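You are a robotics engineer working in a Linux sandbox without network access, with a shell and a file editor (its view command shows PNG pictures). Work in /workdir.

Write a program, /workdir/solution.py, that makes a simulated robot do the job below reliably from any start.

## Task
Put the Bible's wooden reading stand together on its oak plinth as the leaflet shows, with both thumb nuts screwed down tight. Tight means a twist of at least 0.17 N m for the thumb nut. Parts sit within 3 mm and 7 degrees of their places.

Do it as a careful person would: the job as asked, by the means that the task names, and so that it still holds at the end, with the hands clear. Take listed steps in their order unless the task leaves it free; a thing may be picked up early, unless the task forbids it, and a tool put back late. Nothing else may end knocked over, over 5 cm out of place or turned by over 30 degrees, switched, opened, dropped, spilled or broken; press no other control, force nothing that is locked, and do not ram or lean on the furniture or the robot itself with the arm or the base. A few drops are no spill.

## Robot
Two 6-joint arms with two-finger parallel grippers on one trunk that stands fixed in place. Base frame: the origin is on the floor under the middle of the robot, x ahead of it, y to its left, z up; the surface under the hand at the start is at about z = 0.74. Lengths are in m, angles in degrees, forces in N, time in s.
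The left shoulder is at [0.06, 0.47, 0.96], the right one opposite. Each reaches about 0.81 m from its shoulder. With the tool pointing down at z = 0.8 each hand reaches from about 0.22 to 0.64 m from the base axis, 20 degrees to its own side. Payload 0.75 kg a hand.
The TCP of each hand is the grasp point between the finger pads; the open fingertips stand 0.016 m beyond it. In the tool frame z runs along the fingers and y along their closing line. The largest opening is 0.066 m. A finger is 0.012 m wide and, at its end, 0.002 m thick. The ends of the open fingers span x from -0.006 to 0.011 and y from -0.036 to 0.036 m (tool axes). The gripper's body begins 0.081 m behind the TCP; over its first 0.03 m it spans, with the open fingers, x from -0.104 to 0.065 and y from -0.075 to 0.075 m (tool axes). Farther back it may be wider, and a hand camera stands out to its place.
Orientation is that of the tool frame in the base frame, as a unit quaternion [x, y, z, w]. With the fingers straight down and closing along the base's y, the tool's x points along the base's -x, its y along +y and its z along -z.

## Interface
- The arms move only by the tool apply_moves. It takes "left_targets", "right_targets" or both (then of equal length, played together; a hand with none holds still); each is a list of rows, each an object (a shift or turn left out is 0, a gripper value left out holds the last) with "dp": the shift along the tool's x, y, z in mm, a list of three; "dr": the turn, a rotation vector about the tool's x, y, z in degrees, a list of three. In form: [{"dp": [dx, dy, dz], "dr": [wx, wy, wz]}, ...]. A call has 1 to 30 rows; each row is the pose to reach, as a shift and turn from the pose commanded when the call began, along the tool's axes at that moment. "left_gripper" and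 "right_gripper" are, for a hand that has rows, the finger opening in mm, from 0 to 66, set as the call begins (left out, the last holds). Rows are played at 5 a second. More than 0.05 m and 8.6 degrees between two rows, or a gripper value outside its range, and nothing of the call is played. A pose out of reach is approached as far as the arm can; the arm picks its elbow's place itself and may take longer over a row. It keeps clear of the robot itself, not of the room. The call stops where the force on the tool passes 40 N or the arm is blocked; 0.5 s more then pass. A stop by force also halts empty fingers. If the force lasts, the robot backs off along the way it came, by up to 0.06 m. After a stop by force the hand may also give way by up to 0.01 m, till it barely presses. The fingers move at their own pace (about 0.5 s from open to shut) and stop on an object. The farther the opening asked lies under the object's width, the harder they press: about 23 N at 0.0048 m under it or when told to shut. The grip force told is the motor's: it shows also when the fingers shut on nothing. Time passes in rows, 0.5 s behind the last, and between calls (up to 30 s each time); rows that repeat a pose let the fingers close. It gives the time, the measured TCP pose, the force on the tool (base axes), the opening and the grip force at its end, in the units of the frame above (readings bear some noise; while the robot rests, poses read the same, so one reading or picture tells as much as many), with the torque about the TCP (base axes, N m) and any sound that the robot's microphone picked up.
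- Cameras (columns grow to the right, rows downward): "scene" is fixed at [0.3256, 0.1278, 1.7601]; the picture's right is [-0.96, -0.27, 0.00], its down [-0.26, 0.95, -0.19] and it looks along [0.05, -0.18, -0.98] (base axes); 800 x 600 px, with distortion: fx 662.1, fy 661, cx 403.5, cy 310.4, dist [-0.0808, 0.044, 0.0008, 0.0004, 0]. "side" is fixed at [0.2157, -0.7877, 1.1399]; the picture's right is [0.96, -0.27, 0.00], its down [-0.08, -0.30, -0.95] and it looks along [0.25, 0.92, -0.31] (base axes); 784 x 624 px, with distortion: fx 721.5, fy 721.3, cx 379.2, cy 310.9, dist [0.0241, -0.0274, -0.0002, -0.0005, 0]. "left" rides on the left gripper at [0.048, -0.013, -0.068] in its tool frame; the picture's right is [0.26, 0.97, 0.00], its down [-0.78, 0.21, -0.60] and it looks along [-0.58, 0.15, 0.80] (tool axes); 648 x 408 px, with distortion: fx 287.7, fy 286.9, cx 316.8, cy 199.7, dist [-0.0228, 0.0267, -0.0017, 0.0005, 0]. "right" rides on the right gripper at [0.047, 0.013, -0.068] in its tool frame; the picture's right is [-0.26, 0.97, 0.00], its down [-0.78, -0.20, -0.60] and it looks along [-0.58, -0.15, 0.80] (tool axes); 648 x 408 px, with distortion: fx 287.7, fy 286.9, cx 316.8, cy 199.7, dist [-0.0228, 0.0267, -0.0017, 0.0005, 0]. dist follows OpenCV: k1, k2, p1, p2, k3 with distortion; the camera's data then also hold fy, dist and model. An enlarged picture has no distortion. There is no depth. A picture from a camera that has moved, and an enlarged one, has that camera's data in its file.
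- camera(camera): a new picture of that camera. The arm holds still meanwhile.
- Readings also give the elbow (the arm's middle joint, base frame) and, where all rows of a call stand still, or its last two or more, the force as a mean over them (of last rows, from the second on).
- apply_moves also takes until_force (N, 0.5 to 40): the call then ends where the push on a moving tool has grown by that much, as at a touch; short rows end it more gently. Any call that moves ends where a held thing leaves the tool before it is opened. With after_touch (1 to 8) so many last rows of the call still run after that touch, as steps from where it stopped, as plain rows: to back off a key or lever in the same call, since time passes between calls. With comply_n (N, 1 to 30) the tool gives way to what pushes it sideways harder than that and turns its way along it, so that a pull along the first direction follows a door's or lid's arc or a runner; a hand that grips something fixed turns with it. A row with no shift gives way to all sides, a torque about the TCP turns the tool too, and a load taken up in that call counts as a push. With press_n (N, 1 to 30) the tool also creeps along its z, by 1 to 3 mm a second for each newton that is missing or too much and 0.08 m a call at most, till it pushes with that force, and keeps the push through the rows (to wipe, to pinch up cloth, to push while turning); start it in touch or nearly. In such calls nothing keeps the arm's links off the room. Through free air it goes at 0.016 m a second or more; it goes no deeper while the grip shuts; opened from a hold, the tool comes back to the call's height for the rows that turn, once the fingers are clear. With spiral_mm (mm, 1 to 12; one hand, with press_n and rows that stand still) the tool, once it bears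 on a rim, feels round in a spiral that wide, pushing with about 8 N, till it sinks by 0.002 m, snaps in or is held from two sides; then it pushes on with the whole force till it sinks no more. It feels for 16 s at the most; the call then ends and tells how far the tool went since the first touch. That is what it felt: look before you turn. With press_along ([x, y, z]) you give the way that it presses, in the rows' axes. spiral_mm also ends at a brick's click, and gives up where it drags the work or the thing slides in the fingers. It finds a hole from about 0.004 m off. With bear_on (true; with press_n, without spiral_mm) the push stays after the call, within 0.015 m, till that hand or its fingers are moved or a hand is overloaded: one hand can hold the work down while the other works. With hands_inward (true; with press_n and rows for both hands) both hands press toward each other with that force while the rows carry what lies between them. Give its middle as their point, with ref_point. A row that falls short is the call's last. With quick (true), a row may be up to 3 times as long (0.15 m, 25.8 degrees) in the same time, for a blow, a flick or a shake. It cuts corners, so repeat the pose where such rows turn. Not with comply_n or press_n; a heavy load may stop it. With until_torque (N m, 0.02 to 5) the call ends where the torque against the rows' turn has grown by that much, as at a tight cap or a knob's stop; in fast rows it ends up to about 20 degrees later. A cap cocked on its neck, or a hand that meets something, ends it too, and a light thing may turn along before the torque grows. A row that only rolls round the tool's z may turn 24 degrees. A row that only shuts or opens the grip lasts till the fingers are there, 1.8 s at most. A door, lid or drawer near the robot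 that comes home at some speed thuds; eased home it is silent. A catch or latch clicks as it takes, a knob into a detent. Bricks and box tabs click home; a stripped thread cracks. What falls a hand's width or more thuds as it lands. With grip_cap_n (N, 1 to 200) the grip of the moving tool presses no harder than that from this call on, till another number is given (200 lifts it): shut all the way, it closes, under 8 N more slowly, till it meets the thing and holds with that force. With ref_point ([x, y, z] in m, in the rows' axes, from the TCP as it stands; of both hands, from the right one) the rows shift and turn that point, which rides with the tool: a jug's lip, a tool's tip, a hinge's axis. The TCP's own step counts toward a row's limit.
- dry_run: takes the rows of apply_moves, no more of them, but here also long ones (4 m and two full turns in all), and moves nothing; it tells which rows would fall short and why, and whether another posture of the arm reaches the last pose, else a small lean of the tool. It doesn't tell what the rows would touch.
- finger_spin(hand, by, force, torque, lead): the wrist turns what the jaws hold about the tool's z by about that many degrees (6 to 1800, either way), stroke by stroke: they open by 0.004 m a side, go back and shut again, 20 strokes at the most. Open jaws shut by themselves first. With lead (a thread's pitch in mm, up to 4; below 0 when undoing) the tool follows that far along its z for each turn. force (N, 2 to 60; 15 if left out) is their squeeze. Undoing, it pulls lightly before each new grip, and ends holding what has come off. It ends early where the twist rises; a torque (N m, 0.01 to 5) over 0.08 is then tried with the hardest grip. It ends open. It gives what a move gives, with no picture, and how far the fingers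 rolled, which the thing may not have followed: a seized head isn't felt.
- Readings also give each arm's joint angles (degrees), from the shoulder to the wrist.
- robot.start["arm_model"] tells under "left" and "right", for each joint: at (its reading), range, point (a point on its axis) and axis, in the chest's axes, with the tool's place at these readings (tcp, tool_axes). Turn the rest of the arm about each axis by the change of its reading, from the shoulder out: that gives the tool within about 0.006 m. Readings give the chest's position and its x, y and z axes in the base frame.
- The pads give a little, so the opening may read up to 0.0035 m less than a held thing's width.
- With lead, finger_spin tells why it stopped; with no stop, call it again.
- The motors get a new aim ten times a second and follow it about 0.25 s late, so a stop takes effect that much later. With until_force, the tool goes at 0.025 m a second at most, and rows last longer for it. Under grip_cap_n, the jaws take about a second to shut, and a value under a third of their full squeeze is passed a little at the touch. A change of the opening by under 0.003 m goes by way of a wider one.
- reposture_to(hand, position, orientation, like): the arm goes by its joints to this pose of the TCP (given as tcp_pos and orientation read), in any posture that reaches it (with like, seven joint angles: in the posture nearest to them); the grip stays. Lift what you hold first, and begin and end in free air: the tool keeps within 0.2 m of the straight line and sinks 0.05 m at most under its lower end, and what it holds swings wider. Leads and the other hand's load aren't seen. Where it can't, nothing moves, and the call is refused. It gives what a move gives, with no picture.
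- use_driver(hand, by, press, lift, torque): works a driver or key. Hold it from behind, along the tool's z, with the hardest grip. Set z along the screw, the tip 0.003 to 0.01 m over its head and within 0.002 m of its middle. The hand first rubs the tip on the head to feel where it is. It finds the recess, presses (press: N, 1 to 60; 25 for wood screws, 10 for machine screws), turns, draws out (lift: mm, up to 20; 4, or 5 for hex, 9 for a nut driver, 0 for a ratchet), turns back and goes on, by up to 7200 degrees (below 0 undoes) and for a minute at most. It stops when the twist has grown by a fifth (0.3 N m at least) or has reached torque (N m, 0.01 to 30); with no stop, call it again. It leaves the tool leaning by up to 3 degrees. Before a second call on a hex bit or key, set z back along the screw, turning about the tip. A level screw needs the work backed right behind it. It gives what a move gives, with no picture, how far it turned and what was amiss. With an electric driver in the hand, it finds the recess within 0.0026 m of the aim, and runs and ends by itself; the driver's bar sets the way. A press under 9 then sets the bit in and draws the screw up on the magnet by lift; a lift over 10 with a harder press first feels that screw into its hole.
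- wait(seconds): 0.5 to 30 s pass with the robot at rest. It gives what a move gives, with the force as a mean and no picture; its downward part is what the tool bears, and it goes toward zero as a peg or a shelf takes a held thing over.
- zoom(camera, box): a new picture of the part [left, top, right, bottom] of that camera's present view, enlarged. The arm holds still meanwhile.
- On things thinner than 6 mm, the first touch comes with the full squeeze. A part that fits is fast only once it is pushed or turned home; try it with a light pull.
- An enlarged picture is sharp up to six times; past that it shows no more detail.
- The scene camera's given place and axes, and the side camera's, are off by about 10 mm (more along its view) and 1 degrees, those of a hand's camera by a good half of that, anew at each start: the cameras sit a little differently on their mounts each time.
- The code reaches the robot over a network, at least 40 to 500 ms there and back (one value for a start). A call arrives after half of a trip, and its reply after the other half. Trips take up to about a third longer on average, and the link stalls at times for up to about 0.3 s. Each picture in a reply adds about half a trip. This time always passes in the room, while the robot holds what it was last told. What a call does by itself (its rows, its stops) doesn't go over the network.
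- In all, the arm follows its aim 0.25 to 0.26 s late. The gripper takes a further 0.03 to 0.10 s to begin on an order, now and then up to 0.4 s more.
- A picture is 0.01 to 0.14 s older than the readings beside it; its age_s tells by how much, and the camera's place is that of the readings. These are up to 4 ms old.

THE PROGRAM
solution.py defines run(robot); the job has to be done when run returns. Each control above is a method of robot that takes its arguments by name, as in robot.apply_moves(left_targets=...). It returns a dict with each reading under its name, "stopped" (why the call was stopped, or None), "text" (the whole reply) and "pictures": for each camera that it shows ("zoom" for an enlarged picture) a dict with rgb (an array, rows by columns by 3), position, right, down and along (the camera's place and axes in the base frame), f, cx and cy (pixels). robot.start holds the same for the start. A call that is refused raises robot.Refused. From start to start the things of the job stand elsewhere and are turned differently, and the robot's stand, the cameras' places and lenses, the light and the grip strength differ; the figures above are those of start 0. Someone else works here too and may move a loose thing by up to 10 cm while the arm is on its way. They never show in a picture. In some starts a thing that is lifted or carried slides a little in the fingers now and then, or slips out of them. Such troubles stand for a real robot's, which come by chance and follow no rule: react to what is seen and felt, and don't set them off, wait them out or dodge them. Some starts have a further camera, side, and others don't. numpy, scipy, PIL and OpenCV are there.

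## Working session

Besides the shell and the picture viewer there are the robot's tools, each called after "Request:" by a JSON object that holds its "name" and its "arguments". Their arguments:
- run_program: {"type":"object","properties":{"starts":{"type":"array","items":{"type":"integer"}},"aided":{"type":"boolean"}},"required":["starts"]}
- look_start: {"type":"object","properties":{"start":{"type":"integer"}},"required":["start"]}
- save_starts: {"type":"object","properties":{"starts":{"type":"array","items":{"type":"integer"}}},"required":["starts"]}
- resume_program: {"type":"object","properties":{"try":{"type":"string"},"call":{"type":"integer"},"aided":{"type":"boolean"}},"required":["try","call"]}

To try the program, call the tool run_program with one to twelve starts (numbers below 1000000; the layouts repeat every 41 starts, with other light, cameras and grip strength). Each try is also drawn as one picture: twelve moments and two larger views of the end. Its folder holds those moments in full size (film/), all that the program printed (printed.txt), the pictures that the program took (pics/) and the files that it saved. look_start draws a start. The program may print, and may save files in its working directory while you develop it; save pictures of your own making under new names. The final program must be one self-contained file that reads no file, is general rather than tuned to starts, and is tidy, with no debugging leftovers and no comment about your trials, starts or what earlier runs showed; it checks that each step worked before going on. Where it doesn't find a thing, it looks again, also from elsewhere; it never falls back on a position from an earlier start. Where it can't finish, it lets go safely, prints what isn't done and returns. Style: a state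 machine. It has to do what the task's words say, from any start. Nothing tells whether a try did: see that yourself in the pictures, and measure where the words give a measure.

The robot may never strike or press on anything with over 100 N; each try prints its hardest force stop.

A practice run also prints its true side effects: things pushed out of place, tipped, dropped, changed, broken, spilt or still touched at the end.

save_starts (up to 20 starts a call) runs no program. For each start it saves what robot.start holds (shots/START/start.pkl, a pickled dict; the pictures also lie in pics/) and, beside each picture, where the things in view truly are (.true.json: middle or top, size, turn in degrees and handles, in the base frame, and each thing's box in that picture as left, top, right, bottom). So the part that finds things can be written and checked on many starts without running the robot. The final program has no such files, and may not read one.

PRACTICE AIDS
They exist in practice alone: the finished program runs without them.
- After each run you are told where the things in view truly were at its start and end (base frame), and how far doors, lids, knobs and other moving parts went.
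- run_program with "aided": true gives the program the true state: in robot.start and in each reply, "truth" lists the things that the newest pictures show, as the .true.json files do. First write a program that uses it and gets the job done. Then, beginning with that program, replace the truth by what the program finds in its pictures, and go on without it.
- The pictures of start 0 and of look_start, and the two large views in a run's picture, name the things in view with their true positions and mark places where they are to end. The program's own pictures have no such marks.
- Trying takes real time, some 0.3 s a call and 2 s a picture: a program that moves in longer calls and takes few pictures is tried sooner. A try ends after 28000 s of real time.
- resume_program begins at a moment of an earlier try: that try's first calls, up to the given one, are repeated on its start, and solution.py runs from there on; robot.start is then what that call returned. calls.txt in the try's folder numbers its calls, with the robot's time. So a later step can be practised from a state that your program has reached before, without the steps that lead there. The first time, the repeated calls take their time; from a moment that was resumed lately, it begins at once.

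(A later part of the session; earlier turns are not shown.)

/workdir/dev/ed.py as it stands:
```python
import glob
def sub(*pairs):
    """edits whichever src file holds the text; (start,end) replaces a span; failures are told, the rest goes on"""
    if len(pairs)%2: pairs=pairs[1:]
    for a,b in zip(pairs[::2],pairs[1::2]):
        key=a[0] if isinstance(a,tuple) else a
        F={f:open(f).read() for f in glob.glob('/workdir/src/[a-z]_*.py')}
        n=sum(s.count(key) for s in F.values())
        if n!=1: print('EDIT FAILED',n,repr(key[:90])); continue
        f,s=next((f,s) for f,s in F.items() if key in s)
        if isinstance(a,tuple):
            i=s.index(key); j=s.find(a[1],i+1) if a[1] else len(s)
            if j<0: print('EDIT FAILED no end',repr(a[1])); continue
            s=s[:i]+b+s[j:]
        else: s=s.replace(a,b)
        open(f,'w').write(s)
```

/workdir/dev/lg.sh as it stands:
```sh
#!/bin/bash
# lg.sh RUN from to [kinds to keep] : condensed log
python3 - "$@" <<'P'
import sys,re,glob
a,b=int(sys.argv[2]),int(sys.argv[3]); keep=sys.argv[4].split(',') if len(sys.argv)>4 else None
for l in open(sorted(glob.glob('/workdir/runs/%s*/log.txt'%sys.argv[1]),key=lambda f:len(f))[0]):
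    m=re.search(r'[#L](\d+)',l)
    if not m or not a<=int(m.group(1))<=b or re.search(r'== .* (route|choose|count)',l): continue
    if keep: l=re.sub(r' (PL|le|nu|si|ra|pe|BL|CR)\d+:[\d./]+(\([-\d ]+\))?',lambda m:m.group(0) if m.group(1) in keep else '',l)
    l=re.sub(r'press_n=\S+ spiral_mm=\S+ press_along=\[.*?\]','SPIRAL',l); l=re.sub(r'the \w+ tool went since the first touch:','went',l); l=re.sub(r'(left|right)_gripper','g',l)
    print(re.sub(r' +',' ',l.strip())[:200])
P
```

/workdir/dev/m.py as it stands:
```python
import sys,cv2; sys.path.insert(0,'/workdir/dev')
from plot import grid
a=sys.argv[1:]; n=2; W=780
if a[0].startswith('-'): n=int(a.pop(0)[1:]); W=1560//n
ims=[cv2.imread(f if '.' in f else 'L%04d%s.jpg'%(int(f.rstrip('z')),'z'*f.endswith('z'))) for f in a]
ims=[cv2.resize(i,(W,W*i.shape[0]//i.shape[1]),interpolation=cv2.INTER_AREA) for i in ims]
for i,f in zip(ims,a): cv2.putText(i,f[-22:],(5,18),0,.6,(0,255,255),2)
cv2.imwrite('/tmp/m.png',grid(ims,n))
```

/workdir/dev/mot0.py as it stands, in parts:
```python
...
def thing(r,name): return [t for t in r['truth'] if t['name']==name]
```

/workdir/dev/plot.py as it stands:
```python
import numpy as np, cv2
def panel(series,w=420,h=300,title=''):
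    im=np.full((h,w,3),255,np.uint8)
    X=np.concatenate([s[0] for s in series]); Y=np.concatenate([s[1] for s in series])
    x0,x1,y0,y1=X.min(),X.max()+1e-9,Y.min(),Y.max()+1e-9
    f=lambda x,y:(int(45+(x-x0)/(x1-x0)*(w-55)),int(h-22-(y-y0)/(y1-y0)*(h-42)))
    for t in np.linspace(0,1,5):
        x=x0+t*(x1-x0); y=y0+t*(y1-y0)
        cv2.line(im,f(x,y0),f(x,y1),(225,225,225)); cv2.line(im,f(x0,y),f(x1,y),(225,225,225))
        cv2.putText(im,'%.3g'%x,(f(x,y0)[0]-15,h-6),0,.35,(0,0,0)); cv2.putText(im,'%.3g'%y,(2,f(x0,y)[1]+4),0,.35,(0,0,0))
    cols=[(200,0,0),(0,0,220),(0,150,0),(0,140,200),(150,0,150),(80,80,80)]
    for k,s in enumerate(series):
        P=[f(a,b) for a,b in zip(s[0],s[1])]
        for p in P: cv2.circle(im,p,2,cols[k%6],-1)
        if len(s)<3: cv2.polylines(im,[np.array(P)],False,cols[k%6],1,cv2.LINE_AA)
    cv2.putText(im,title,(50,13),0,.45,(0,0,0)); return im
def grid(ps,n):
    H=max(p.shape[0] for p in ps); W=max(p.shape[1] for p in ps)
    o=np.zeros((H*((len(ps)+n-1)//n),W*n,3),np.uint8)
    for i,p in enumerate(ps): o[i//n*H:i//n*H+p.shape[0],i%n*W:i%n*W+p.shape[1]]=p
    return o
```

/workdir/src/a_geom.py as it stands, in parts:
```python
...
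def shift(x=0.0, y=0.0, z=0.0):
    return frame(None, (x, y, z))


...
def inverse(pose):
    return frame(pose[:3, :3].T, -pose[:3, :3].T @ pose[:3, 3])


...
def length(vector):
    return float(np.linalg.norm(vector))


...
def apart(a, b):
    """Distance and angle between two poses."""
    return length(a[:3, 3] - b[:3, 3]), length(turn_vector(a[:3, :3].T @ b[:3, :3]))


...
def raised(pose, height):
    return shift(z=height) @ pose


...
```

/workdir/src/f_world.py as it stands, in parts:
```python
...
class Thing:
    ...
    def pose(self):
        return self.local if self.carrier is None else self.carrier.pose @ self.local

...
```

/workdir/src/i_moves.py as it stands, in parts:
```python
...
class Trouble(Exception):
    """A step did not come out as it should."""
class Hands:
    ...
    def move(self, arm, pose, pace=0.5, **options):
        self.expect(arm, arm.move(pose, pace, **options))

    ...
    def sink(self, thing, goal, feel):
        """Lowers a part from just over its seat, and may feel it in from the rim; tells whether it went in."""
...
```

View /tmp/m.png

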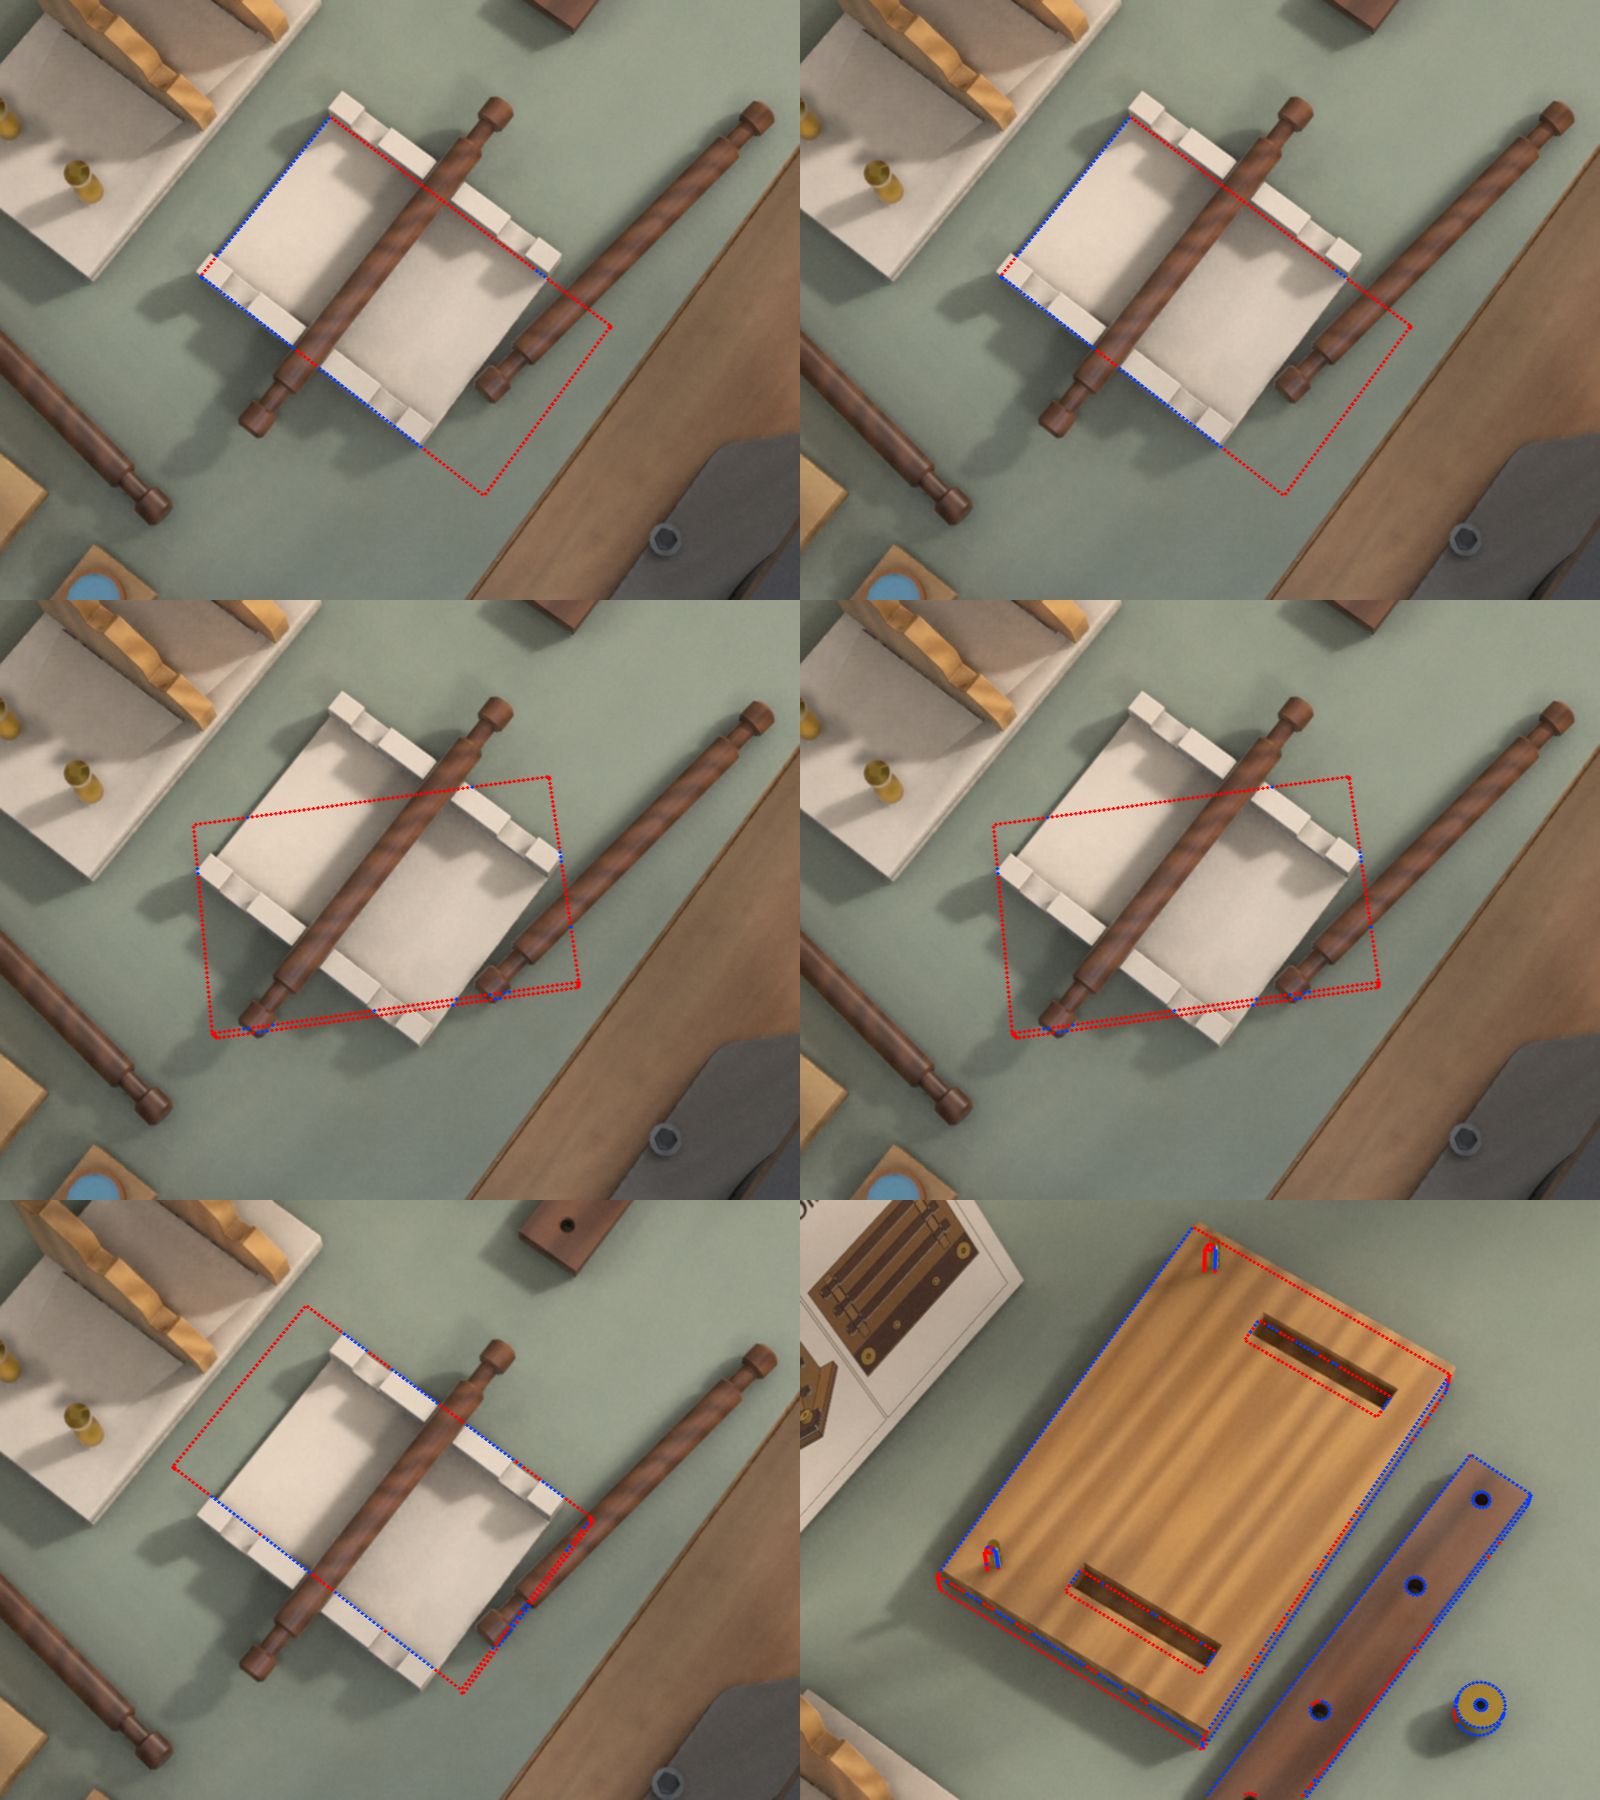

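```bash
cd /workdir/runs/042_start62*; python3 ../../dev/m.py -3 691 693 695 && echo ok
```

```text
ok
```

View /tmp/m.png

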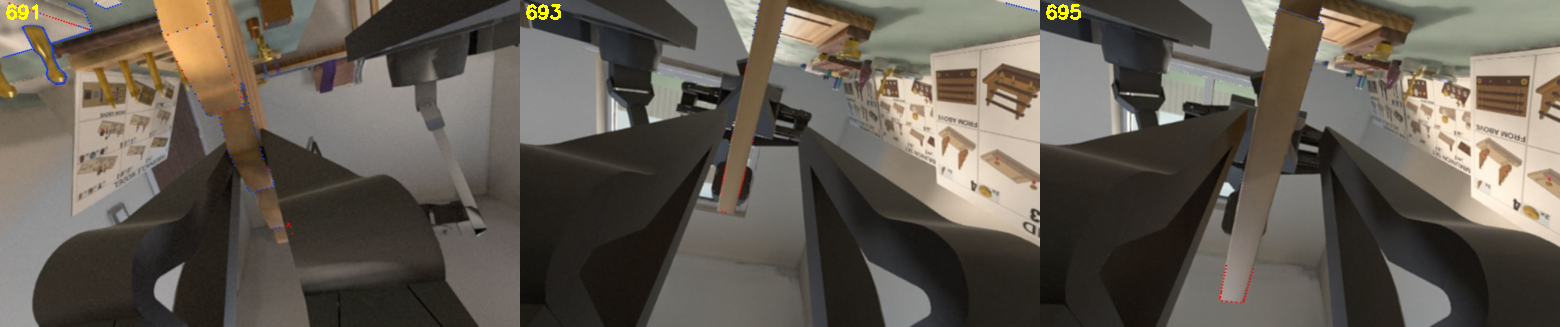

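```bash
cd /workdir/dev; cat > /tmp/e.py <<'P'
from ed import sub
sub('''        if not (shown or thing.carrier is arm or (again and not thing.gainsaid)):
''','''        likely = not thing.gainsaid or (thing.held and thing.colour > 0.6)
        if not (shown or thing.carrier is arm or (again and likely)):
''')
P
./py /tmp/e.py; ./lg.sh 042_start62 872 896 PL,ra | cut -c1-200; echo; ./lg.sh 042_start64 362 384 PL,si | cut -c1-200; echo;  ./lg.sh 042_start67 381 403 PL,si | cut -c1-200
```

```text
L872 r ok 1.8s PL45:0.94/0.8(22 -9 0) ra30:0.56/0.8(21 -6 2) HOLD p[ 4.6 -0.1 7.6] r[ -0.74 174.23 0.08]
#873 1358s n2 r [ 481.4 -333.7 830.6] F[9 3 0] o14.4 tz0.10
#874 1360s n2 r [ 480.9 -333.4 829.2] F[-3 0 2] o14.4 tz-0.04
#875 1361s n2 r [ 480.1 -333.6 827. ] F[-4 -2 3] o14.4 tz0.02
#876 1362s n2 r [ 479.9 -333.6 825.3] F[-9 -3 3] o14.4 tz0.04
#877 1363s n2 r [ 481.1 -333.3 825.6] F[-10 -3 3] o14.4 tz0.13
#878 1365s n4 r [ 482.2 -332.8 818.8] F[-3 0 5] o14.4 tz0.10
#879 1366s n4 r [ 483.6 -332.7 813.2] F[-1 0 6] o14.4 tz0.05
#880 1368s n4 r [ 484.5 -332.8 811.7] F[ 3 -2 16] o14.4 tz0.06
SINK #880 ra False [-0. -0.3 22.1] [3.3 0.7 8.3]
#881 1369s n4 r [ 483.9 -332.4 831.3] F[ 0 -1 -8] o14.4 tz-0.11
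#882 1370s n2 r [ 482.8 -333.5 833. ] F[14 4 -7] o14.4 tz-0.05
L883 r ok 1.9s PL45:0.95/0.8(22 -9 0) ra31:0.56/0.8(21 -7 2) HOLD p[ 4. -0.1 7.6] r[ -0.85 171.69 0.1 ]
#884 1372s n2 r [ 482.6 -339. 830.3] F[16 4 -5] o14.4 tz0.12
#885 1374s n2 r [ 482.5 -338. 830.6] F[1 0 2] o14.4 tz0.02
#886 1375s n2 r [ 480.9 -338.4 825.6] F[-6 -1 2] o14.4 tz-0.01
#887 1376s n2 r [ 482.8 -339.2 825.4] F[13 3 -3] o14.4 tz0.11
#888 1377s n2 r [ 482.8 -338.9 825.8] F[12 3 -7] o14.4 tz-0.04
#889 1378s n2 r [ 481.8 -338.9 825.9] F[10 1 -7] o14.4 tz-0.07
#890 1380s n4 r [ 482.2 -337.3 820.3] F[3 0 5] o14.4 tz0.06
#891 1381s n4 r [ 482.1 -337.3 814.9] F[2 0 8] o14.4 tz0.08
#892 1383s n4 r [ 483.2 -335.9 814.5] F[ 0 1 16] o14.4 tz0.13
SINK #892 ra False [ 0.1 -0.6 21.9] [ 1.3 2.9 10.4]
#893 1384s n4 r [ 481.7 -334.7 832.2] F[ 1 0 -9] o14.4 tz-0.09
#894 1386s n2 r [ 481. -335.5 833.7] F[-6 -2 -4] o14.4 tz-0.11
L895 r ok 1.2s PL45:0.94/0.8(22 -9 0) ra33:0.58/0.8(22 -7 0) HOLD p[4.1 0.2 9.2] r[ -0.61 169.88 0.06]
!! #895 TROUBLE the round rail has slid in the fingers
== #895 1386s/1475s recover ra
#896 1388s n4 r [ 479.9 -334.8 873.4] F[ 0 0 -9] o14.4 tz-0.12

#362 536s n19 l [ 343.7 574.6 1039.6] F[10 4 2] o32.4 tz-0.02
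L363 r ok 1.7s si30:0.78/0.9(-9 8 -6) si18:0.97/1.0(-12 9 -1) HOLD p[-0. 25.8 83. ] r[100.62 98.68 -43.37]
== #363 536s/679s insert si
#364 543s n28 r [ 329.3 -308.4 878.9] F[5 8 0] o11.1 tz-0.25
#365 544s n3 r [ 328.6 -311.7 857. ] F[0 1 4] o11.1 tz-0.08
L367 r ok 3.3s PL363:0.77/1.0(-6 10 0) si127:0.82/1.0(-2 7 -2) HOLD p[ 0.1 26.4 78.6] r[ 98.51 97.97 -45.09]
#368 547s n3 r [ 332.7 -308.2 843.5] F[-4 -6 4] o11.1 tz-0.01
L370 r ok 2.6s PL373:0.76/1.0(-6 10 0) si114:0.81/1.0(-3 7 -3) HOLD p[ 0.1 26.5 79.9] r[ 98.97 98.09 -44.76]
#371 549s n2 r [ 334.5 -308.4 844. ] F[-4 -4 3] o11.1 tz-0.14
#372 550s n2 r [ 334.6 -307.9 843. ] F[-4 -4 3] o11.1 tz-0.12
#373 551s n2 r [ 335.6 -307. 841.3] F[-5 -5 4] o11.1 tz-0.13
#374 552s n4 r [ 335.7 -305.5 839.1] F[-1 0 4] o11.1 tz-0.16
#375 554s n4 r [ 335. -306.3 835.7] F[1 2 5] o11.1 tz-0.23
#376 555s n4 r [ 335.8 -307. 833. ] F[-1 -1 9] o11.1 tz-0.07
#377 556s n4 r [ 334.2 -305.4 831. ] F[-6 0 12] o11.3 tz-0.07
#378 557s n3 r [ 332. -303.5 826.4] F[-12 -2 17] o11.6 tz0.06
SINK #378 si True [ 0.5 0.4 14.5] [-3.7 3.7 -1. ]
#380 559s n2 r [ 332.5 -304.1 823.5] F[-7 -5 16] o11.9 tz-0.23
#381 561s n3 r [ 333.4 -304.9 823.2] F[-9 2 6] o11.9 tz-0.25
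L383 r ok 5.6s PL390:0.75/1.0(-6 10 0) si83:0.50/1.0(-6 11 16) HOLD p[-2.2 22.8 57.1] r[103.96 99.46 -34.99]
!! #383 TROUBLE the notched side has slid in the fingers
== #383 561s/715s recover si
#384 565s n3 r [ 333. -305.6 841.7] F[ 2 3 -3] o11.6 tz0.01

#381 587s n2 r [ 462.1 -139.8 885.2] F[2 1 4] o11.5 tz0.03
L383 r ok 3.7s PL310:0.83/1.0(12 2 0) si60:0.85/1.0(10 3 0) HOLD p[ 0.2 42.1 106.8] r[121.72 120.36 -13.19]
#384 590s n3 r [ 460.7 -141.6 871.6] F[19 14 -3] o11.5 tz0.08
L386 r ok 3.6s PL298:0.83/1.0(12 2 0) si58:0.84/1.0(11 3 0) HOLD p[ 0.2 42. 106.8] r[121.75 120.33 -13.17]
#387 593s n2 r [ 460.8 -141.6 870.4] F[18 12 -3] o11.5 tz0.07
#388 594s n2 r [ 460.3 -141. 870.8] F[10 8 -4] o11.5 tz0.00
#389 595s n2 r [ 460.7 -141.3 871.1] F[9 7 0] o11.5 tz0.04
#390 596s n2 r [ 461.2 -141.9 870.4] F[4 4 2] o11.5 tz0.05
#391 597s n2 r [ 460.9 -141.4 867.4] F[-5 -3 2] o11.5 tz-0.04
#392 598s n2 r [ 459.3 -141.9 866.5] F[-12 -8 0] o11.5 tz-0.01
#393 600s n4 r [ 461.5 -142.2 864.4] F[-15 -10 -1] o11.5 tz0.00
#394 601s n4 r [ 463. -142.9 862.3] F[7 5 5] o11.5 tz0.03
#395 602s n4 r [ 463.2 -142.8 861.9] F[ 0 -1 6] o11.5 tz0.07
#396 603s n2 r [ 462.5 -143. 860.5] F[11 7 4] o11.5 tz0.08
#397 621s n2 r [ 464.7 -143. 852.9] F[-12 -8 7] o11.5 tz0.00 SPIRAL went [0.0001, 0.0005, -0.0024]
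SINK #397 si True [-1.9 -1. 12.5] [ 4.3 -0.3 -1.4]
#399 623s n3 r [ 463.1 -144.4 855.3] F[-4 -1 -6] o11.5 tz-0.08
#400 625s n6 r [ 455.4 -143.2 859. ] F[16 14 -4] o11.5 tz-0.01
L402 r ok 5.0s PL277:0.78/1.0(12 2 0) si48:0.90/1.0(10 2 1) HOLD p[ -0. 39.7 103.8] r[125.38 126.31 -0.28]
!! #402 TROUBLE the notched side has slid in the fingers
== #402 625s/759s recover si
#403 628s n4 r [ 456.8 -150.6 898.8] F[ 2 2 -7] o11.5 tz-0.04
```

```bash
cd /workdir/dev; ./lg.sh 042_start64 384 430 PL,si | grep -v "^#" | cut -c1-200; cd ../runs/042_start64*; python3 ../../dev/m.py -3 363 370 370z 383 383z
```

```text
== #386 566s/721s search si
L388 S ok 2.3s PL336:0.75/0.9(-5 10 0) si77:0.72/1.0(-2 9 12)
L389 S ok 2.6s si157:0.79/1.0(-9 11 -1)
L390 S ok 2.6s si139:0.81/1.0(-9 11 -1)
L391 S ok 2.5s PL7:1.00/1.0(-6 10 0) si85:0.81/1.0(-9 11 -1)
L392 S ok 2.4s PL16:0.96/1.0(-5 10 0) si35:0.86/0.9(-9 11 -1)
== #395 566s/748s make_way si
== #395 566s/748s insert si
L400 r ok 2.7s PL377:0.77/1.0(-5 10 0) si102:0.81/1.0(-2 8 1) HOLD p[-0.4 24.1 72.3] r[101.68 100.79 -40.02]
L403 r ok 4.7s PL379:0.76/1.0(-5 10 0) si99:0.83/1.0(-2 8 1) HOLD p[-0.3 23.9 73.8] r[101.54 101.03 -39.79]
SINK #413 si True [-0.5 0.2 13.8] [ 2.9 -1. 0.5]
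L419 r ok 2.3s PL392:0.75/1.0(-5 10 0) si176:0.83/1.0(-2 9 -0)
== #419 600s/777s check si
== #419 600s/778s approach si l[0 -9 66 t24 c1.3]
L425 l ok 4.1s PL61:0.71/0.8(-7 10 0) si232:0.86/1.0(-10 12 -2)
== #425 614s/787s pick si
L427 l ok 1.9s PL7:0.88/0.0(-7 10 0) si79:0.86/0.9(-10 12 -2)
```

View /tmp/m.png

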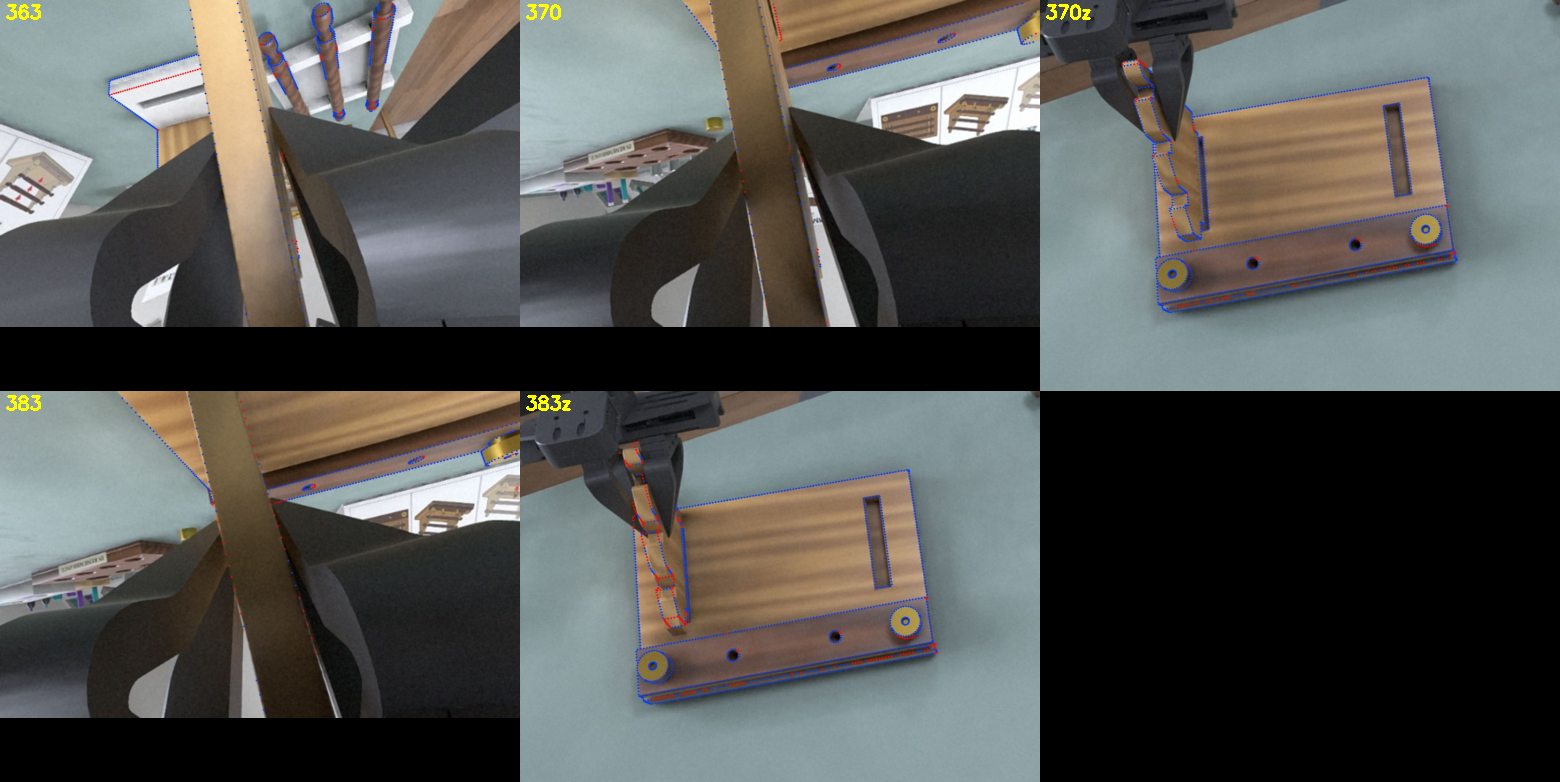

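```bash
cd /workdir/dev; cat > /tmp/e.py <<'P'
from ed import sub
sub('''            slid, turned = apart(shift(*PADS), thing.local @ inverse(first) @ shift(*PADS))
            if count and (slid > 6 * MM or turned > 8 * DEG):
                raise Trouble(f"the {thing.kind.name} has slid in the fingers")
''','''            if count:
                self.check_hold(thing, first)
''',
'''            if self.sink(thing, goal, count < joint.spirals) and length((thing.pose - goal)[:2, 3]) < joint.play:
''','''            sunk = self.sink(thing, goal, count < joint.spirals)
            clear = raised(arm.pose, goal[2, 3] + joint.entry + 0.009 - thing.pose[2, 3])
            if sunk and length((thing.pose - goal)[:2, 3]) < joint.play:
''',
'''            self.move(arm, raised(arm.pose, goal[2, 3] + joint.entry + 0.009 - thing.pose[2, 3]), 0.25)
        raise Trouble(f"the {thing.kind.name} does not go into its place")
''','''            self.move(arm, clear, 0.25)
            self.check_hold(thing, first)
        raise Trouble(f"the {thing.kind.name} does not go into its place")

    def check_hold(self, thing, before):
        slid, turned = apart(shift(*PADS), thing.local @ inverse(before) @ shift(*PADS))
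        if slid > 6 * MM or turned > 8 * DEG:
            raise Trouble(f"the {thing.kind.name} has slid in the fingers")
''')
P
./py /tmp/e.py; cat go.sh build.sh sum.sh; ./go.sh "until=lambda j,n:n=='recover' and j.troubles>5"; cat ../solution.py; python3 -m pyflakes <(cat ../src/[a-z]_*.py) 2>&1 | head
```

```text
#!/bin/bash
# usage: go.sh "main args"
cat > /workdir/solution.py <<F
import sys; sys.path.insert(0,'/workdir/dev')
from aid import *
def run(robot):
    main(robot,$1)
F
#!/bin/bash
cat /workdir/src/[a-z]_*.py > /workdir/solution.py; python3 -m py_compile /workdir/solution.py && wc -l /workdir/solution.py
#!/bin/bash
# sum.sh RUN : one line per run with troubles and failed sinks
for d in /workdir/runs/$1*; do echo "--- $(basename $d): $(grep -c . $d/calls.txt) calls, $(grep '^==' $d/log.txt | tail -1)"
grep -h "TROUBLE\|REFUSED\|limit at 40\|thud\|crack" $d/log.txt | cut -c1-170 | head -${2:-12}
grep SINK $d/log.txt | awk '{printf "%s%s ", $3, ($4=="True"?"+":"-" $2)}'; echo " spirals $(grep -c spiral $d/log.txt)"; done
import sys; sys.path.insert(0,'/workdir/dev')
from aid import *
def run(robot):
    main(robot,until=lambda j,n:n=='recover' and j.troubles>5)
python3.13: No module named pyflakes
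```

Request:
{"name": "run_program", "arguments": {"starts": [62,68,70,71,72,73,74,75], "aided": true}}

```text
start 62: the program ran to its end; ended at 1213 s after 704 calls; force stops 0; side effects: none; picture: runs/043_start62/film.png
truly, at the start (base frame, m): oak plinth middle [0.562, -0.265, 0.762], turned 94.0 degrees; notched side middle [0.591, 0.04, 0.816], turned -90.0 degrees; page peg middle [0.562, 0.105, 0.775], turned -90.0 degrees; notched side middle [0.591, -0.02, 0.816], turned -90.0 degrees; page peg middle [0.618, 0.105, 0.775], turned -90.0 degrees; round rail middle [0.534, 0.197, 0.748], turned -6.0 degrees; round rail middle [0.42, 0.045, 0.76], turned -90.0 degrees; round rail middle [0.324, -0.04, 0.748], turned 82.0 degrees; ledge bar middle [0.437, -0.237, 0.747], turned -89.0 degrees; thumb nut middle [0.374, -0.246, 0.747], turned -87.0 degrees; thumb nut middle [0.312, -0.337, 0.747], turned -151.0 degrees; bread table middle [0.39, 0.46, 0.758], turned -94.0 degrees; tabernacle base middle [0.545, 0.487, 0.749], turned -90.0 degrees; lampstand middle [0.39, 0.39, 0.767], turned -84.0 degrees; basin foot middle [0.39, 0.325, 0.754], turned -90.0 degrees; rail cradle middle [0.42, 0.045, 0.75], turned -90.0 degrees
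truly, at the end (base frame, m): oak plinth middle [0.464, -0.31, 0.762], turned 93.0 degrees; notched side middle [0.449, -0.395, 0.817], turned 93.0 degrees; page peg middle [0.526, -0.348, 0.79], turned -178.0 degrees; notched side middle [0.439, -0.226, 0.817], turned 93.0 degrees; page peg middle [0.52, -0.264, 0.79], turned -141.0 degrees; round rail middle [0.405, -0.312, 0.863], turned -87.0 degrees; round rail middle [0.439, -0.311, 0.829], turned 93.0 degrees; round rail middle [0.473, -0.308, 0.795], turned 93.0 degrees; ledge bar middle [0.523, -0.306, 0.766], turned -87.0 degrees; thumb nut middle [0.516, -0.204, 0.78], turned 160.0 degrees; thumb nut middle [0.528, -0.408, 0.78], turned -88.0 degrees; bread table middle [0.39, 0.46, 0.758], turned -94.0 degrees; lampstand middle [0.39, 0.39, 0.767], turned -84.0 degrees; tabernacle base middle [0.545, 0.487, 0.749], turned -90.0 degrees; basin foot middle [0.39, 0.325, 0.754], turned -90.0 degrees; flask cap middle [0.615, -0.565, 0.748], turned 90.0 degrees
#73 approach: Trouble: no thumb nut is where one seemed to be
The thumb nut is tight at 0.32 N m.
The thumb nut is tight at 0.31 N m.
The reading stand is together.

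start 68: the program ran to its end; ended at 1073 s after 680 calls; force stops 0; side effects: none; picture: runs/043_start68/film.png
truly, at the start (base frame, m): oak plinth middle [0.608, -0.165, 0.762], turned -89.0 degrees; notched side middle [0.605, 0.123, 0.816], turned -67.0 degrees; page peg middle [0.554, 0.172, 0.775], turned -67.0 degrees; notched side middle [0.628, 0.068, 0.816], turned -67.0 degrees; page peg middle [0.605, 0.194, 0.775], turned -67.0 degrees; round rail middle [0.312, -0.01, 0.748], turned -87.0 degrees; round rail middle [0.386, 0.124, 0.76], turned -84.0 degrees; round rail middle [0.434, 0.129, 0.76], turned -84.0 degrees; ledge bar middle [0.446, -0.229, 0.747], turned -94.0 degrees; thumb nut middle [0.359, -0.229, 0.747], turned -125.0 degrees; thumb nut middle [0.4, -0.074, 0.747], turned 162.0 degrees; rail cradle middle [0.386, 0.124, 0.75], turned -84.0 degrees; bronze altar middle [0.353, 0.309, 0.758], turned -97.0 degrees; wash basin middle [0.427, 0.309, 0.757], turned -90.0 degrees; basin rest middle [0.427, 0.309, 0.747], turned -90.0 degrees; pillar middle [0.504, 0.309, 0.786], turned -90.0 degrees
truly, at the end (base frame, m): oak plinth middle [0.453, -0.286, 0.762], turned -95.0 degrees; notched side middle [0.481, -0.203, 0.817], turned -95.0 degrees; page peg middle [0.399, -0.239, 0.79], turned 86.0 degrees; notched side middle [0.466, -0.372, 0.817], turned -95.0 degrees; page peg middle [0.391, -0.322, 0.79], turned 55.0 degrees; round rail middle [0.445, -0.285, 0.795], turned 85.0 degrees; round rail middle [0.512, -0.291, 0.863], turned -95.0 degrees; round rail middle [0.479, -0.287, 0.829], turned -95.0 degrees; ledge bar middle [0.395, -0.281, 0.766], turned 85.0 degrees; thumb nut middle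 [0.386, -0.383, 0.78], turned -107.0 degrees; thumb nut middle [0.403, -0.179, 0.78], turned 76.0 degrees; bread table middle [0.39, 0.51, 0.758], turned -94.0 degrees; lampstand middle [0.39, 0.44, 0.767], turned -84.0 degrees; basin foot middle [0.39, 0.375, 0.754], turned -90.0 degrees; tabernacle base middle [0.545, 0.537, 0.749], turned -90.0 degrees; bronze altar middle [0.353, 0.309, 0.758], turned -97.0 degrees
The thumb nut is tight at 0.34 N m.
#299 screw: Trouble: the thumb nut has slipped from the fingers
The thumb nut is tight at 0.34 N m.
The reading stand is together.

start 70: the program ran to its end; ended at 1358 s after 693 calls; force stops 0; side effects: none; picture: runs/043_start70/film.png
truly, at the start (base frame, m): oak plinth middle [0.562, -0.114, 0.762], turned -85.0 degrees; notched side middle [0.58, 0.145, 0.816], turned -91.0 degrees; page peg middle [0.552, 0.211, 0.775], turned -91.0 degrees; notched side middle [0.579, 0.085, 0.816], turned -91.0 degrees; page peg middle [0.608, 0.21, 0.775], turned -91.0 degrees; round rail middle [0.386, 0.136, 0.76], turned -89.0 degrees; round rail middle [0.434, 0.137, 0.76], turned -89.0 degrees; round rail middle [0.322, 0.004, 0.748], turned 83.0 degrees; ledge bar middle [0.429, -0.204, 0.747], turned -89.0 degrees; thumb nut middle [0.344, -0.148, 0.747], turned 101.0 degrees; thumb nut middle [0.36, -0.201, 0.747], turned -162.0 degrees; rail cradle middle [0.434, 0.137, 0.75], turned -89.0 degrees; wash basin middle [0.427, 0.359, 0.757], turned -90.0 degrees; bronze altar middle [0.353, 0.359, 0.758], turned -97.0 degrees; pillar middle [0.504, 0.359, 0.786], turned -90.0 degrees; basin rest middle [0.427, 0.359, 0.747], turned -90.0 degrees
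truly, at the end (base frame, m): oak plinth middle [0.421, -0.267, 0.762], turned -90.0 degrees; notched side middle [0.442, -0.351, 0.817], turned -90.0 degrees; page peg middle [0.363, -0.225, 0.79], turned 106.0 degrees; notched side middle [0.441, -0.181, 0.817], turned -90.0 degrees; page peg middle [0.364, -0.309, 0.79], turned 151.0 degrees; round rail middle [0.48, -0.267, 0.863], turned -90.0 degrees; round rail middle [0.447, -0.266, 0.829], turned 90.0 degrees; round rail middle [0.413, -0.266, 0.795], turned -90.0 degrees; ledge bar middle [0.363, -0.267, 0.766], turned 90.0 degrees; thumb nut middle [0.363, -0.369, 0.78], turned 132.0 degrees; thumb nut middle [0.362, -0.165, 0.78], turned 107.0 degrees; bread table middle [0.39, 0.56, 0.758], turned -94.0 degrees; lampstand middle [0.39, 0.49, 0.767], turned -84.0 degrees; basin foot middle [0.39, 0.425, 0.754], turned -90.0 degrees; bronze altar middle [0.353, 0.359, 0.758], turned -97.0 degrees; wash basin middle [0.427, 0.359, 0.757], turned -90.0 degrees
The thumb nut is tight at 0.33 N m.
The thumb nut is tight at 0.29 N m.
The reading stand is together.

start 71: the program ran to its end; ended at 1455 s after 884 calls; force stops 0; side effects: none; picture: runs/043_start71/film.png
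truly, at the start (base frame, m): oak plinth middle [0.591, -0.19, 0.762], turned -84.0 degrees; notched side middle [0.601, 0.138, 0.816], turned -98.0 degrees; page peg middle [0.58, 0.206, 0.775], turned -98.0 degrees; notched side middle [0.593, 0.079, 0.816], turned -98.0 degrees; page peg middle [0.636, 0.199, 0.775], turned -98.0 degrees; round rail middle [0.366, 0.107, 0.76], turned -94.0 degrees; round rail middle [0.414, 0.103, 0.76], turned -94.0 degrees; round rail middle [0.462, 0.1, 0.76], turned -94.0 degrees; ledge bar middle [0.45, -0.222, 0.747], turned -89.0 degrees; thumb nut middle [0.326, -0.293, 0.747], turned -150.0 degrees; thumb nut middle [0.338, -0.121, 0.747], turned -24.0 degrees; tin lid middle [0.615, -0.44, 0.749], turned 90.0 degrees; rail cradle middle [0.414, 0.103, 0.75], turned -94.0 degrees; bronze altar middle [0.353, 0.309, 0.758], turned -97.0 degrees; wash basin middle [0.427, 0.309, 0.757], turned -90.0 degrees; flask cap middle [0.615, -0.515, 0.748], turned 90.0 degrees
truly, at the end (base frame, m): oak plinth middle [0.46, -0.299, 0.762], turned -84.0 degrees; notched side middle [0.489, -0.381, 0.817], turned -84.0 degrees; page peg middle [0.399, -0.263, 0.79], turned 53.0 degrees; notched side middle [0.472, -0.212, 0.817], turned -84.0 degrees; page peg middle [0.407, -0.347, 0.79], turned 79.0 degrees; round rail middle [0.519, -0.292, 0.863], turned -84.0 degrees; round rail middle [0.486, -0.296, 0.829], turned 96.0 degrees; round rail middle [0.452, -0.3, 0.795], turned 96.0 degrees; ledge bar middle [0.403, -0.305, 0.766], turned -84.0 degrees; thumb nut middle [0.412, -0.406, 0.78], turned 73.0 degrees; thumb nut middle [0.391, -0.203, 0.78], turned -108.0 degrees; bread table middle [0.39, 0.51, 0.758], turned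 -94.0 degrees; lampstand middle [0.39, 0.44, 0.767], turned -84.0 degrees; basin foot middle [0.39, 0.375, 0.754], turned -90.0 degrees; tabernacle base middle [0.545, 0.537, 0.749], turned -90.0 degrees; bronze altar middle [0.353, 0.309, 0.758], turned -97.0 degrees
The right camera's place on its mount is taken as built.
The thumb nut is tight at 0.38 N m.
The thumb nut is tight at 0.34 N m.
#515 insert: Trouble: the round rail has slid in the fingers
#678 insert: Trouble: the page peg has slid in the fingers
#805 insert: Trouble: the right camera does not show the page peg where it should be
The reading stand is together.

start 72: the program ran to its end; ended at 1288 s after 708 calls; force stops 0; side effects: none; picture: runs/043_start72/film.png
truly, at the start (base frame, m): oak plinth middle [0.593, -0.089, 0.762], turned -92.0 degrees; notched side middle [0.582, 0.164, 0.816], turned -93.0 degrees; page peg middle [0.556, 0.231, 0.775], turned -93.0 degrees; notched side middle [0.579, 0.104, 0.816], turned -93.0 degrees; page peg middle [0.612, 0.228, 0.775], turned -93.0 degrees; round rail middle [0.376, 0.201, 0.76], turned -90.0 degrees; round rail middle [0.424, 0.201, 0.76], turned -90.0 degrees; round rail middle [0.472, 0.201, 0.76], turned -90.0 degrees; ledge bar middle [0.44, -0.201, 0.747], turned 89.0 degrees; thumb nut middle [0.395, 0.054, 0.747], turned 8.0 degrees; thumb nut middle [0.381, -0.059, 0.747], turned -176.0 degrees; bread table middle [0.39, 0.61, 0.758], turned -94.0 degrees; lampstand middle [0.39, 0.54, 0.767], turned -84.0 degrees; tabernacle base middle [0.545, 0.637, 0.749], turned -90.0 degrees; basin foot middle [0.39, 0.475, 0.754], turned -90.0 degrees; rail cradle middle [0.424, 0.201, 0.75], turned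 -90.0 degrees
truly, at the end (base frame, m): oak plinth middle [0.407, -0.243, 0.762], turned -93.0 degrees; notched side middle [0.423, -0.328, 0.817], turned -93.0 degrees; page peg middle [0.352, -0.199, 0.79], turned 178.0 degrees; notched side middle [0.431, -0.158, 0.817], turned -93.0 degrees; page peg middle [0.348, -0.282, 0.79], turned 147.0 degrees; round rail middle [0.399, -0.242, 0.795], turned 87.0 degrees; round rail middle [0.432, -0.243, 0.829], turned -92.0 degrees; round rail middle [0.466, -0.245, 0.863], turned 87.0 degrees; ledge bar middle [0.349, -0.24, 0.766], turned -93.0 degrees; thumb nut middle [0.344, -0.342, 0.78], turned 38.0 degrees; thumb nut middle [0.353, -0.138, 0.78], turned 98.0 degrees; lampstand middle [0.39, 0.54, 0.767], turned -84.0 degrees; bread table middle [0.39, 0.61, 0.758], turned -94.0 degrees; basin foot middle [0.39, 0.475, 0.754], turned -90.0 degrees; bronze altar middle [0.353, 0.409, 0.758], turned -97.0 degrees; wash basin middle [0.427, 0.409, 0.757], turned -90.0 degrees
The thumb nut is tight at 0.36 N m.
The thumb nut is tight at 0.36 N m.
The reading stand is together.

start 73: the program ran to its end; ended at 1447 s after 767 calls; force stops 0; side effects: none; picture: runs/043_start73/film.png
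truly, at the start (base frame, m): oak plinth middle [0.539, -0.015, 0.762], turned -78.0 degrees; notched side middle [0.527, 0.239, 0.816], turned -96.0 degrees; page peg middle [0.505, 0.307, 0.775], turned -96.0 degrees; notched side middle [0.521, 0.179, 0.816], turned -96.0 degrees; page peg middle [0.561, 0.301, 0.775], turned -96.0 degrees; round rail middle [0.259, 0.241, 0.748], turned 90.0 degrees; round rail middle [0.356, 0.266, 0.76], turned -78.0 degrees; round rail middle [0.57, 0.4, 0.748], turned -176.0 degrees; ledge bar middle [0.369, -0.073, 0.747], turned -85.0 degrees; thumb nut middle [0.302, -0.089, 0.747], turned 25.0 degrees; thumb nut middle [0.304, 0.001, 0.747], turned -34.0 degrees; pillar middle [0.454, 0.459, 0.786], turned -90.0 degrees; pillar middle [0.498, 0.459, 0.786], turned -90.0 degrees; wash basin middle [0.377, 0.459, 0.757], turned -90.0 degrees; rail cradle middle [0.356, 0.266, 0.75], turned -78.0 degrees; pillar middle [0.542, 0.459, 0.786], turned -90.0 degrees
truly, at the end (base frame, m): oak plinth middle [0.391, -0.214, 0.762], turned -82.0 degrees; notched side middle [0.423, -0.295, 0.817], turned -82.0 degrees; page peg middle [0.327, -0.181, 0.79], turned 113.0 degrees; notched side middle [0.399, -0.127, 0.817], turned -82.0 degrees; page peg middle [0.339, -0.263, 0.79], turned 98.0 degrees; round rail middle [0.416, -0.209, 0.829], turned 98.0 degrees; round rail middle [0.383, -0.215, 0.795], turned -82.0 degrees; round rail middle [0.45, -0.205, 0.863], turned 98.0 degrees; ledge bar middle [0.333, -0.222, 0.766], turned 98.0 degrees; thumb nut middle [0.348, -0.323, 0.78], turned -112.0 degrees; thumb nut middle [0.318, -0.121, 0.78], turned -170.0 degrees; lampstand middle [0.34, 0.59, 0.767], turned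 -84.0 degrees; basin foot middle [0.34, 0.525, 0.754], turned -90.0 degrees; bread table middle [0.34, 0.66, 0.758], turned -94.0 degrees; bronze altar middle [0.303, 0.459, 0.758], turned -97.0 degrees; wash basin middle [0.377, 0.459, 0.757], turned -90.0 degrees
The thumb nut is tight at 0.32 N m.
#277 insert: Trouble: the thumb nut has slid in the fingers
The thumb nut is tight at 0.31 N m.
The reading stand is together.

start 74: the program ran to its end; ended at 1149 s after 702 calls; force stops 0; side effects: none; picture: runs/043_start74/film.png
truly, at the start (base frame, m): oak plinth middle [0.525, -0.071, 0.762], turned -90.0 degrees; notched side middle [0.557, 0.196, 0.816], turned -109.0 degrees; page peg middle [0.551, 0.266, 0.775], turned -109.0 degrees; notched side middle [0.538, 0.139, 0.816], turned -109.0 degrees; page peg middle [0.604, 0.248, 0.775], turned -109.0 degrees; round rail middle [0.335, 0.207, 0.76], turned -91.0 degrees; round rail middle [0.266, 0.242, 0.748], turned 93.0 degrees; round rail middle [0.431, 0.206, 0.76], turned -91.0 degrees; ledge bar middle [0.369, -0.195, 0.747], turned -84.0 degrees; thumb nut middle [0.301, -0.057, 0.747], turned -41.0 degrees; thumb nut middle [0.319, 0.028, 0.747], turned -73.0 degrees; pillar middle [0.454, 0.409, 0.786], turned -90.0 degrees; pillar middle [0.498, 0.409, 0.786], turned -90.0 degrees; pillar middle [0.542, 0.409, 0.786], turned -90.0 degrees; pillar middle [0.586, 0.409, 0.786], turned -90.0 degrees; pillar block middle [0.52, 0.409, 0.75], turned -90.0 degrees
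truly, at the end (base frame, m): oak plinth middle [0.383, -0.224, 0.762], turned -92.0 degrees; notched side middle [0.402, -0.31, 0.817], turned -92.0 degrees; page peg middle [0.328, -0.18, 0.79], turned 162.0 degrees; notched side middle [0.407, -0.14, 0.817], turned -92.0 degrees; page peg middle [0.325, -0.264, 0.79], turned 121.0 degrees; round rail middle [0.375, -0.223, 0.795], turned -92.0 degrees; round rail middle [0.443, -0.227, 0.863], turned -92.0 degrees; round rail middle [0.409, -0.225, 0.829], turned 88.0 degrees; ledge bar middle [0.326, -0.222, 0.766], turned -92.0 degrees; thumb nut middle [0.329, -0.12, 0.78], turned 152.0 degrees; thumb nut middle [0.322, -0.324, 0.78], turned -41.0 degrees; lampstand middle [0.34, 0.54, 0.767], turned -84.0 degrees; bread table middle [0.34, 0.61, 0.758], turned -94.0 degrees; basin foot middle [0.34, 0.475, 0.754], turned -90.0 degrees; bronze altar middle [0.303, 0.409, 0.758], turned -97.0 degrees; wash basin middle [0.377, 0.409, 0.757], turned -90.0 degrees
#169 insert: Trouble: the thumb nut has left the right hand
The thumb nut is tight at 0.33 N m.
The thumb nut is tight at 0.38 N m.
#558 approach: Trouble: the left camera does not show the round rail where it should be
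The reading stand is together.

start 75: the program ran to its end; ended at 1686 s after 826 calls; force stops 0; side effects: none; picture: runs/043_start75/film.png
truly, at the start (base frame, m): oak plinth middle [0.552, -0.026, 0.762], turned -86.0 degrees; notched side middle [0.577, 0.261, 0.816], turned -95.0 degrees; page peg middle [0.554, 0.329, 0.775], turned -95.0 degrees; notched side middle [0.571, 0.201, 0.816], turned -95.0 degrees; page peg middle [0.61, 0.323, 0.775], turned -95.0 degrees; round rail middle [0.33, 0.259, 0.76], turned -89.0 degrees; round rail middle [0.378, 0.26, 0.76], turned -89.0 degrees; round rail middle [0.426, 0.261, 0.76], turned -89.0 degrees; ledge bar middle [0.384, -0.073, 0.747], turned -83.0 degrees; thumb nut middle [0.289, -0.005, 0.747], turned 87.0 degrees; thumb nut middle [0.306, -0.112, 0.747], turned -38.0 degrees; rail cradle middle [0.378, 0.26, 0.75], turned -89.0 degrees; pillar middle [0.454, 0.459, 0.786], turned -90.0 degrees; wash basin middle [0.377, 0.459, 0.757], turned -90.0 degrees; parts block middle [0.576, 0.266, 0.749], turned -95.0 degrees; bronze altar middle [0.303, 0.459, 0.758], turned -97.0 degrees
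truly, at the end (base frame, m): oak plinth middle [0.384, -0.19, 0.762], turned -86.0 degrees; notched side middle [0.412, -0.273, 0.817], turned -86.0 degrees; page peg middle [0.324, -0.153, 0.79], turned 139.0 degrees; notched side middle [0.399, -0.103, 0.817], turned -86.0 degrees; page peg middle [0.33, -0.237, 0.79], turned 49.0 degrees; round rail middle [0.444, -0.186, 0.863], turned 94.0 degrees; round rail middle [0.377, -0.191, 0.795], turned -86.0 degrees; round rail middle [0.41, -0.187, 0.829], turned 95.0 degrees; ledge bar middle [0.327, -0.195, 0.766], turned 94.0 degrees; thumb nut middle [0.319, -0.093, 0.78], turned 5.0 degrees; thumb nut middle [0.334, -0.296, 0.78], turned -8.0 degrees; lampstand middle [0.34, 0.59, 0.767], turned -84.0 degrees; basin foot middle [0.34, 0.525, 0.754], turned -90.0 degrees; bread table middle [0.34, 0.66, 0.758], turned -94.0 degrees; bronze altar middle [0.303, 0.459, 0.758], turned -97.0 degrees; wash basin middle [0.377, 0.459, 0.757], turned -90.0 degrees
The thumb nut is tight at 0.35 N m.
The thumb nut is tight at 0.35 N m.
#672 insert: Trouble: the page peg has slid in the fingers
#728 insert: Trouble: the page peg has slid in the fingers
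#750 approach: Trouble: the right camera does not show the page peg where it should be
The reading stand is together.
```

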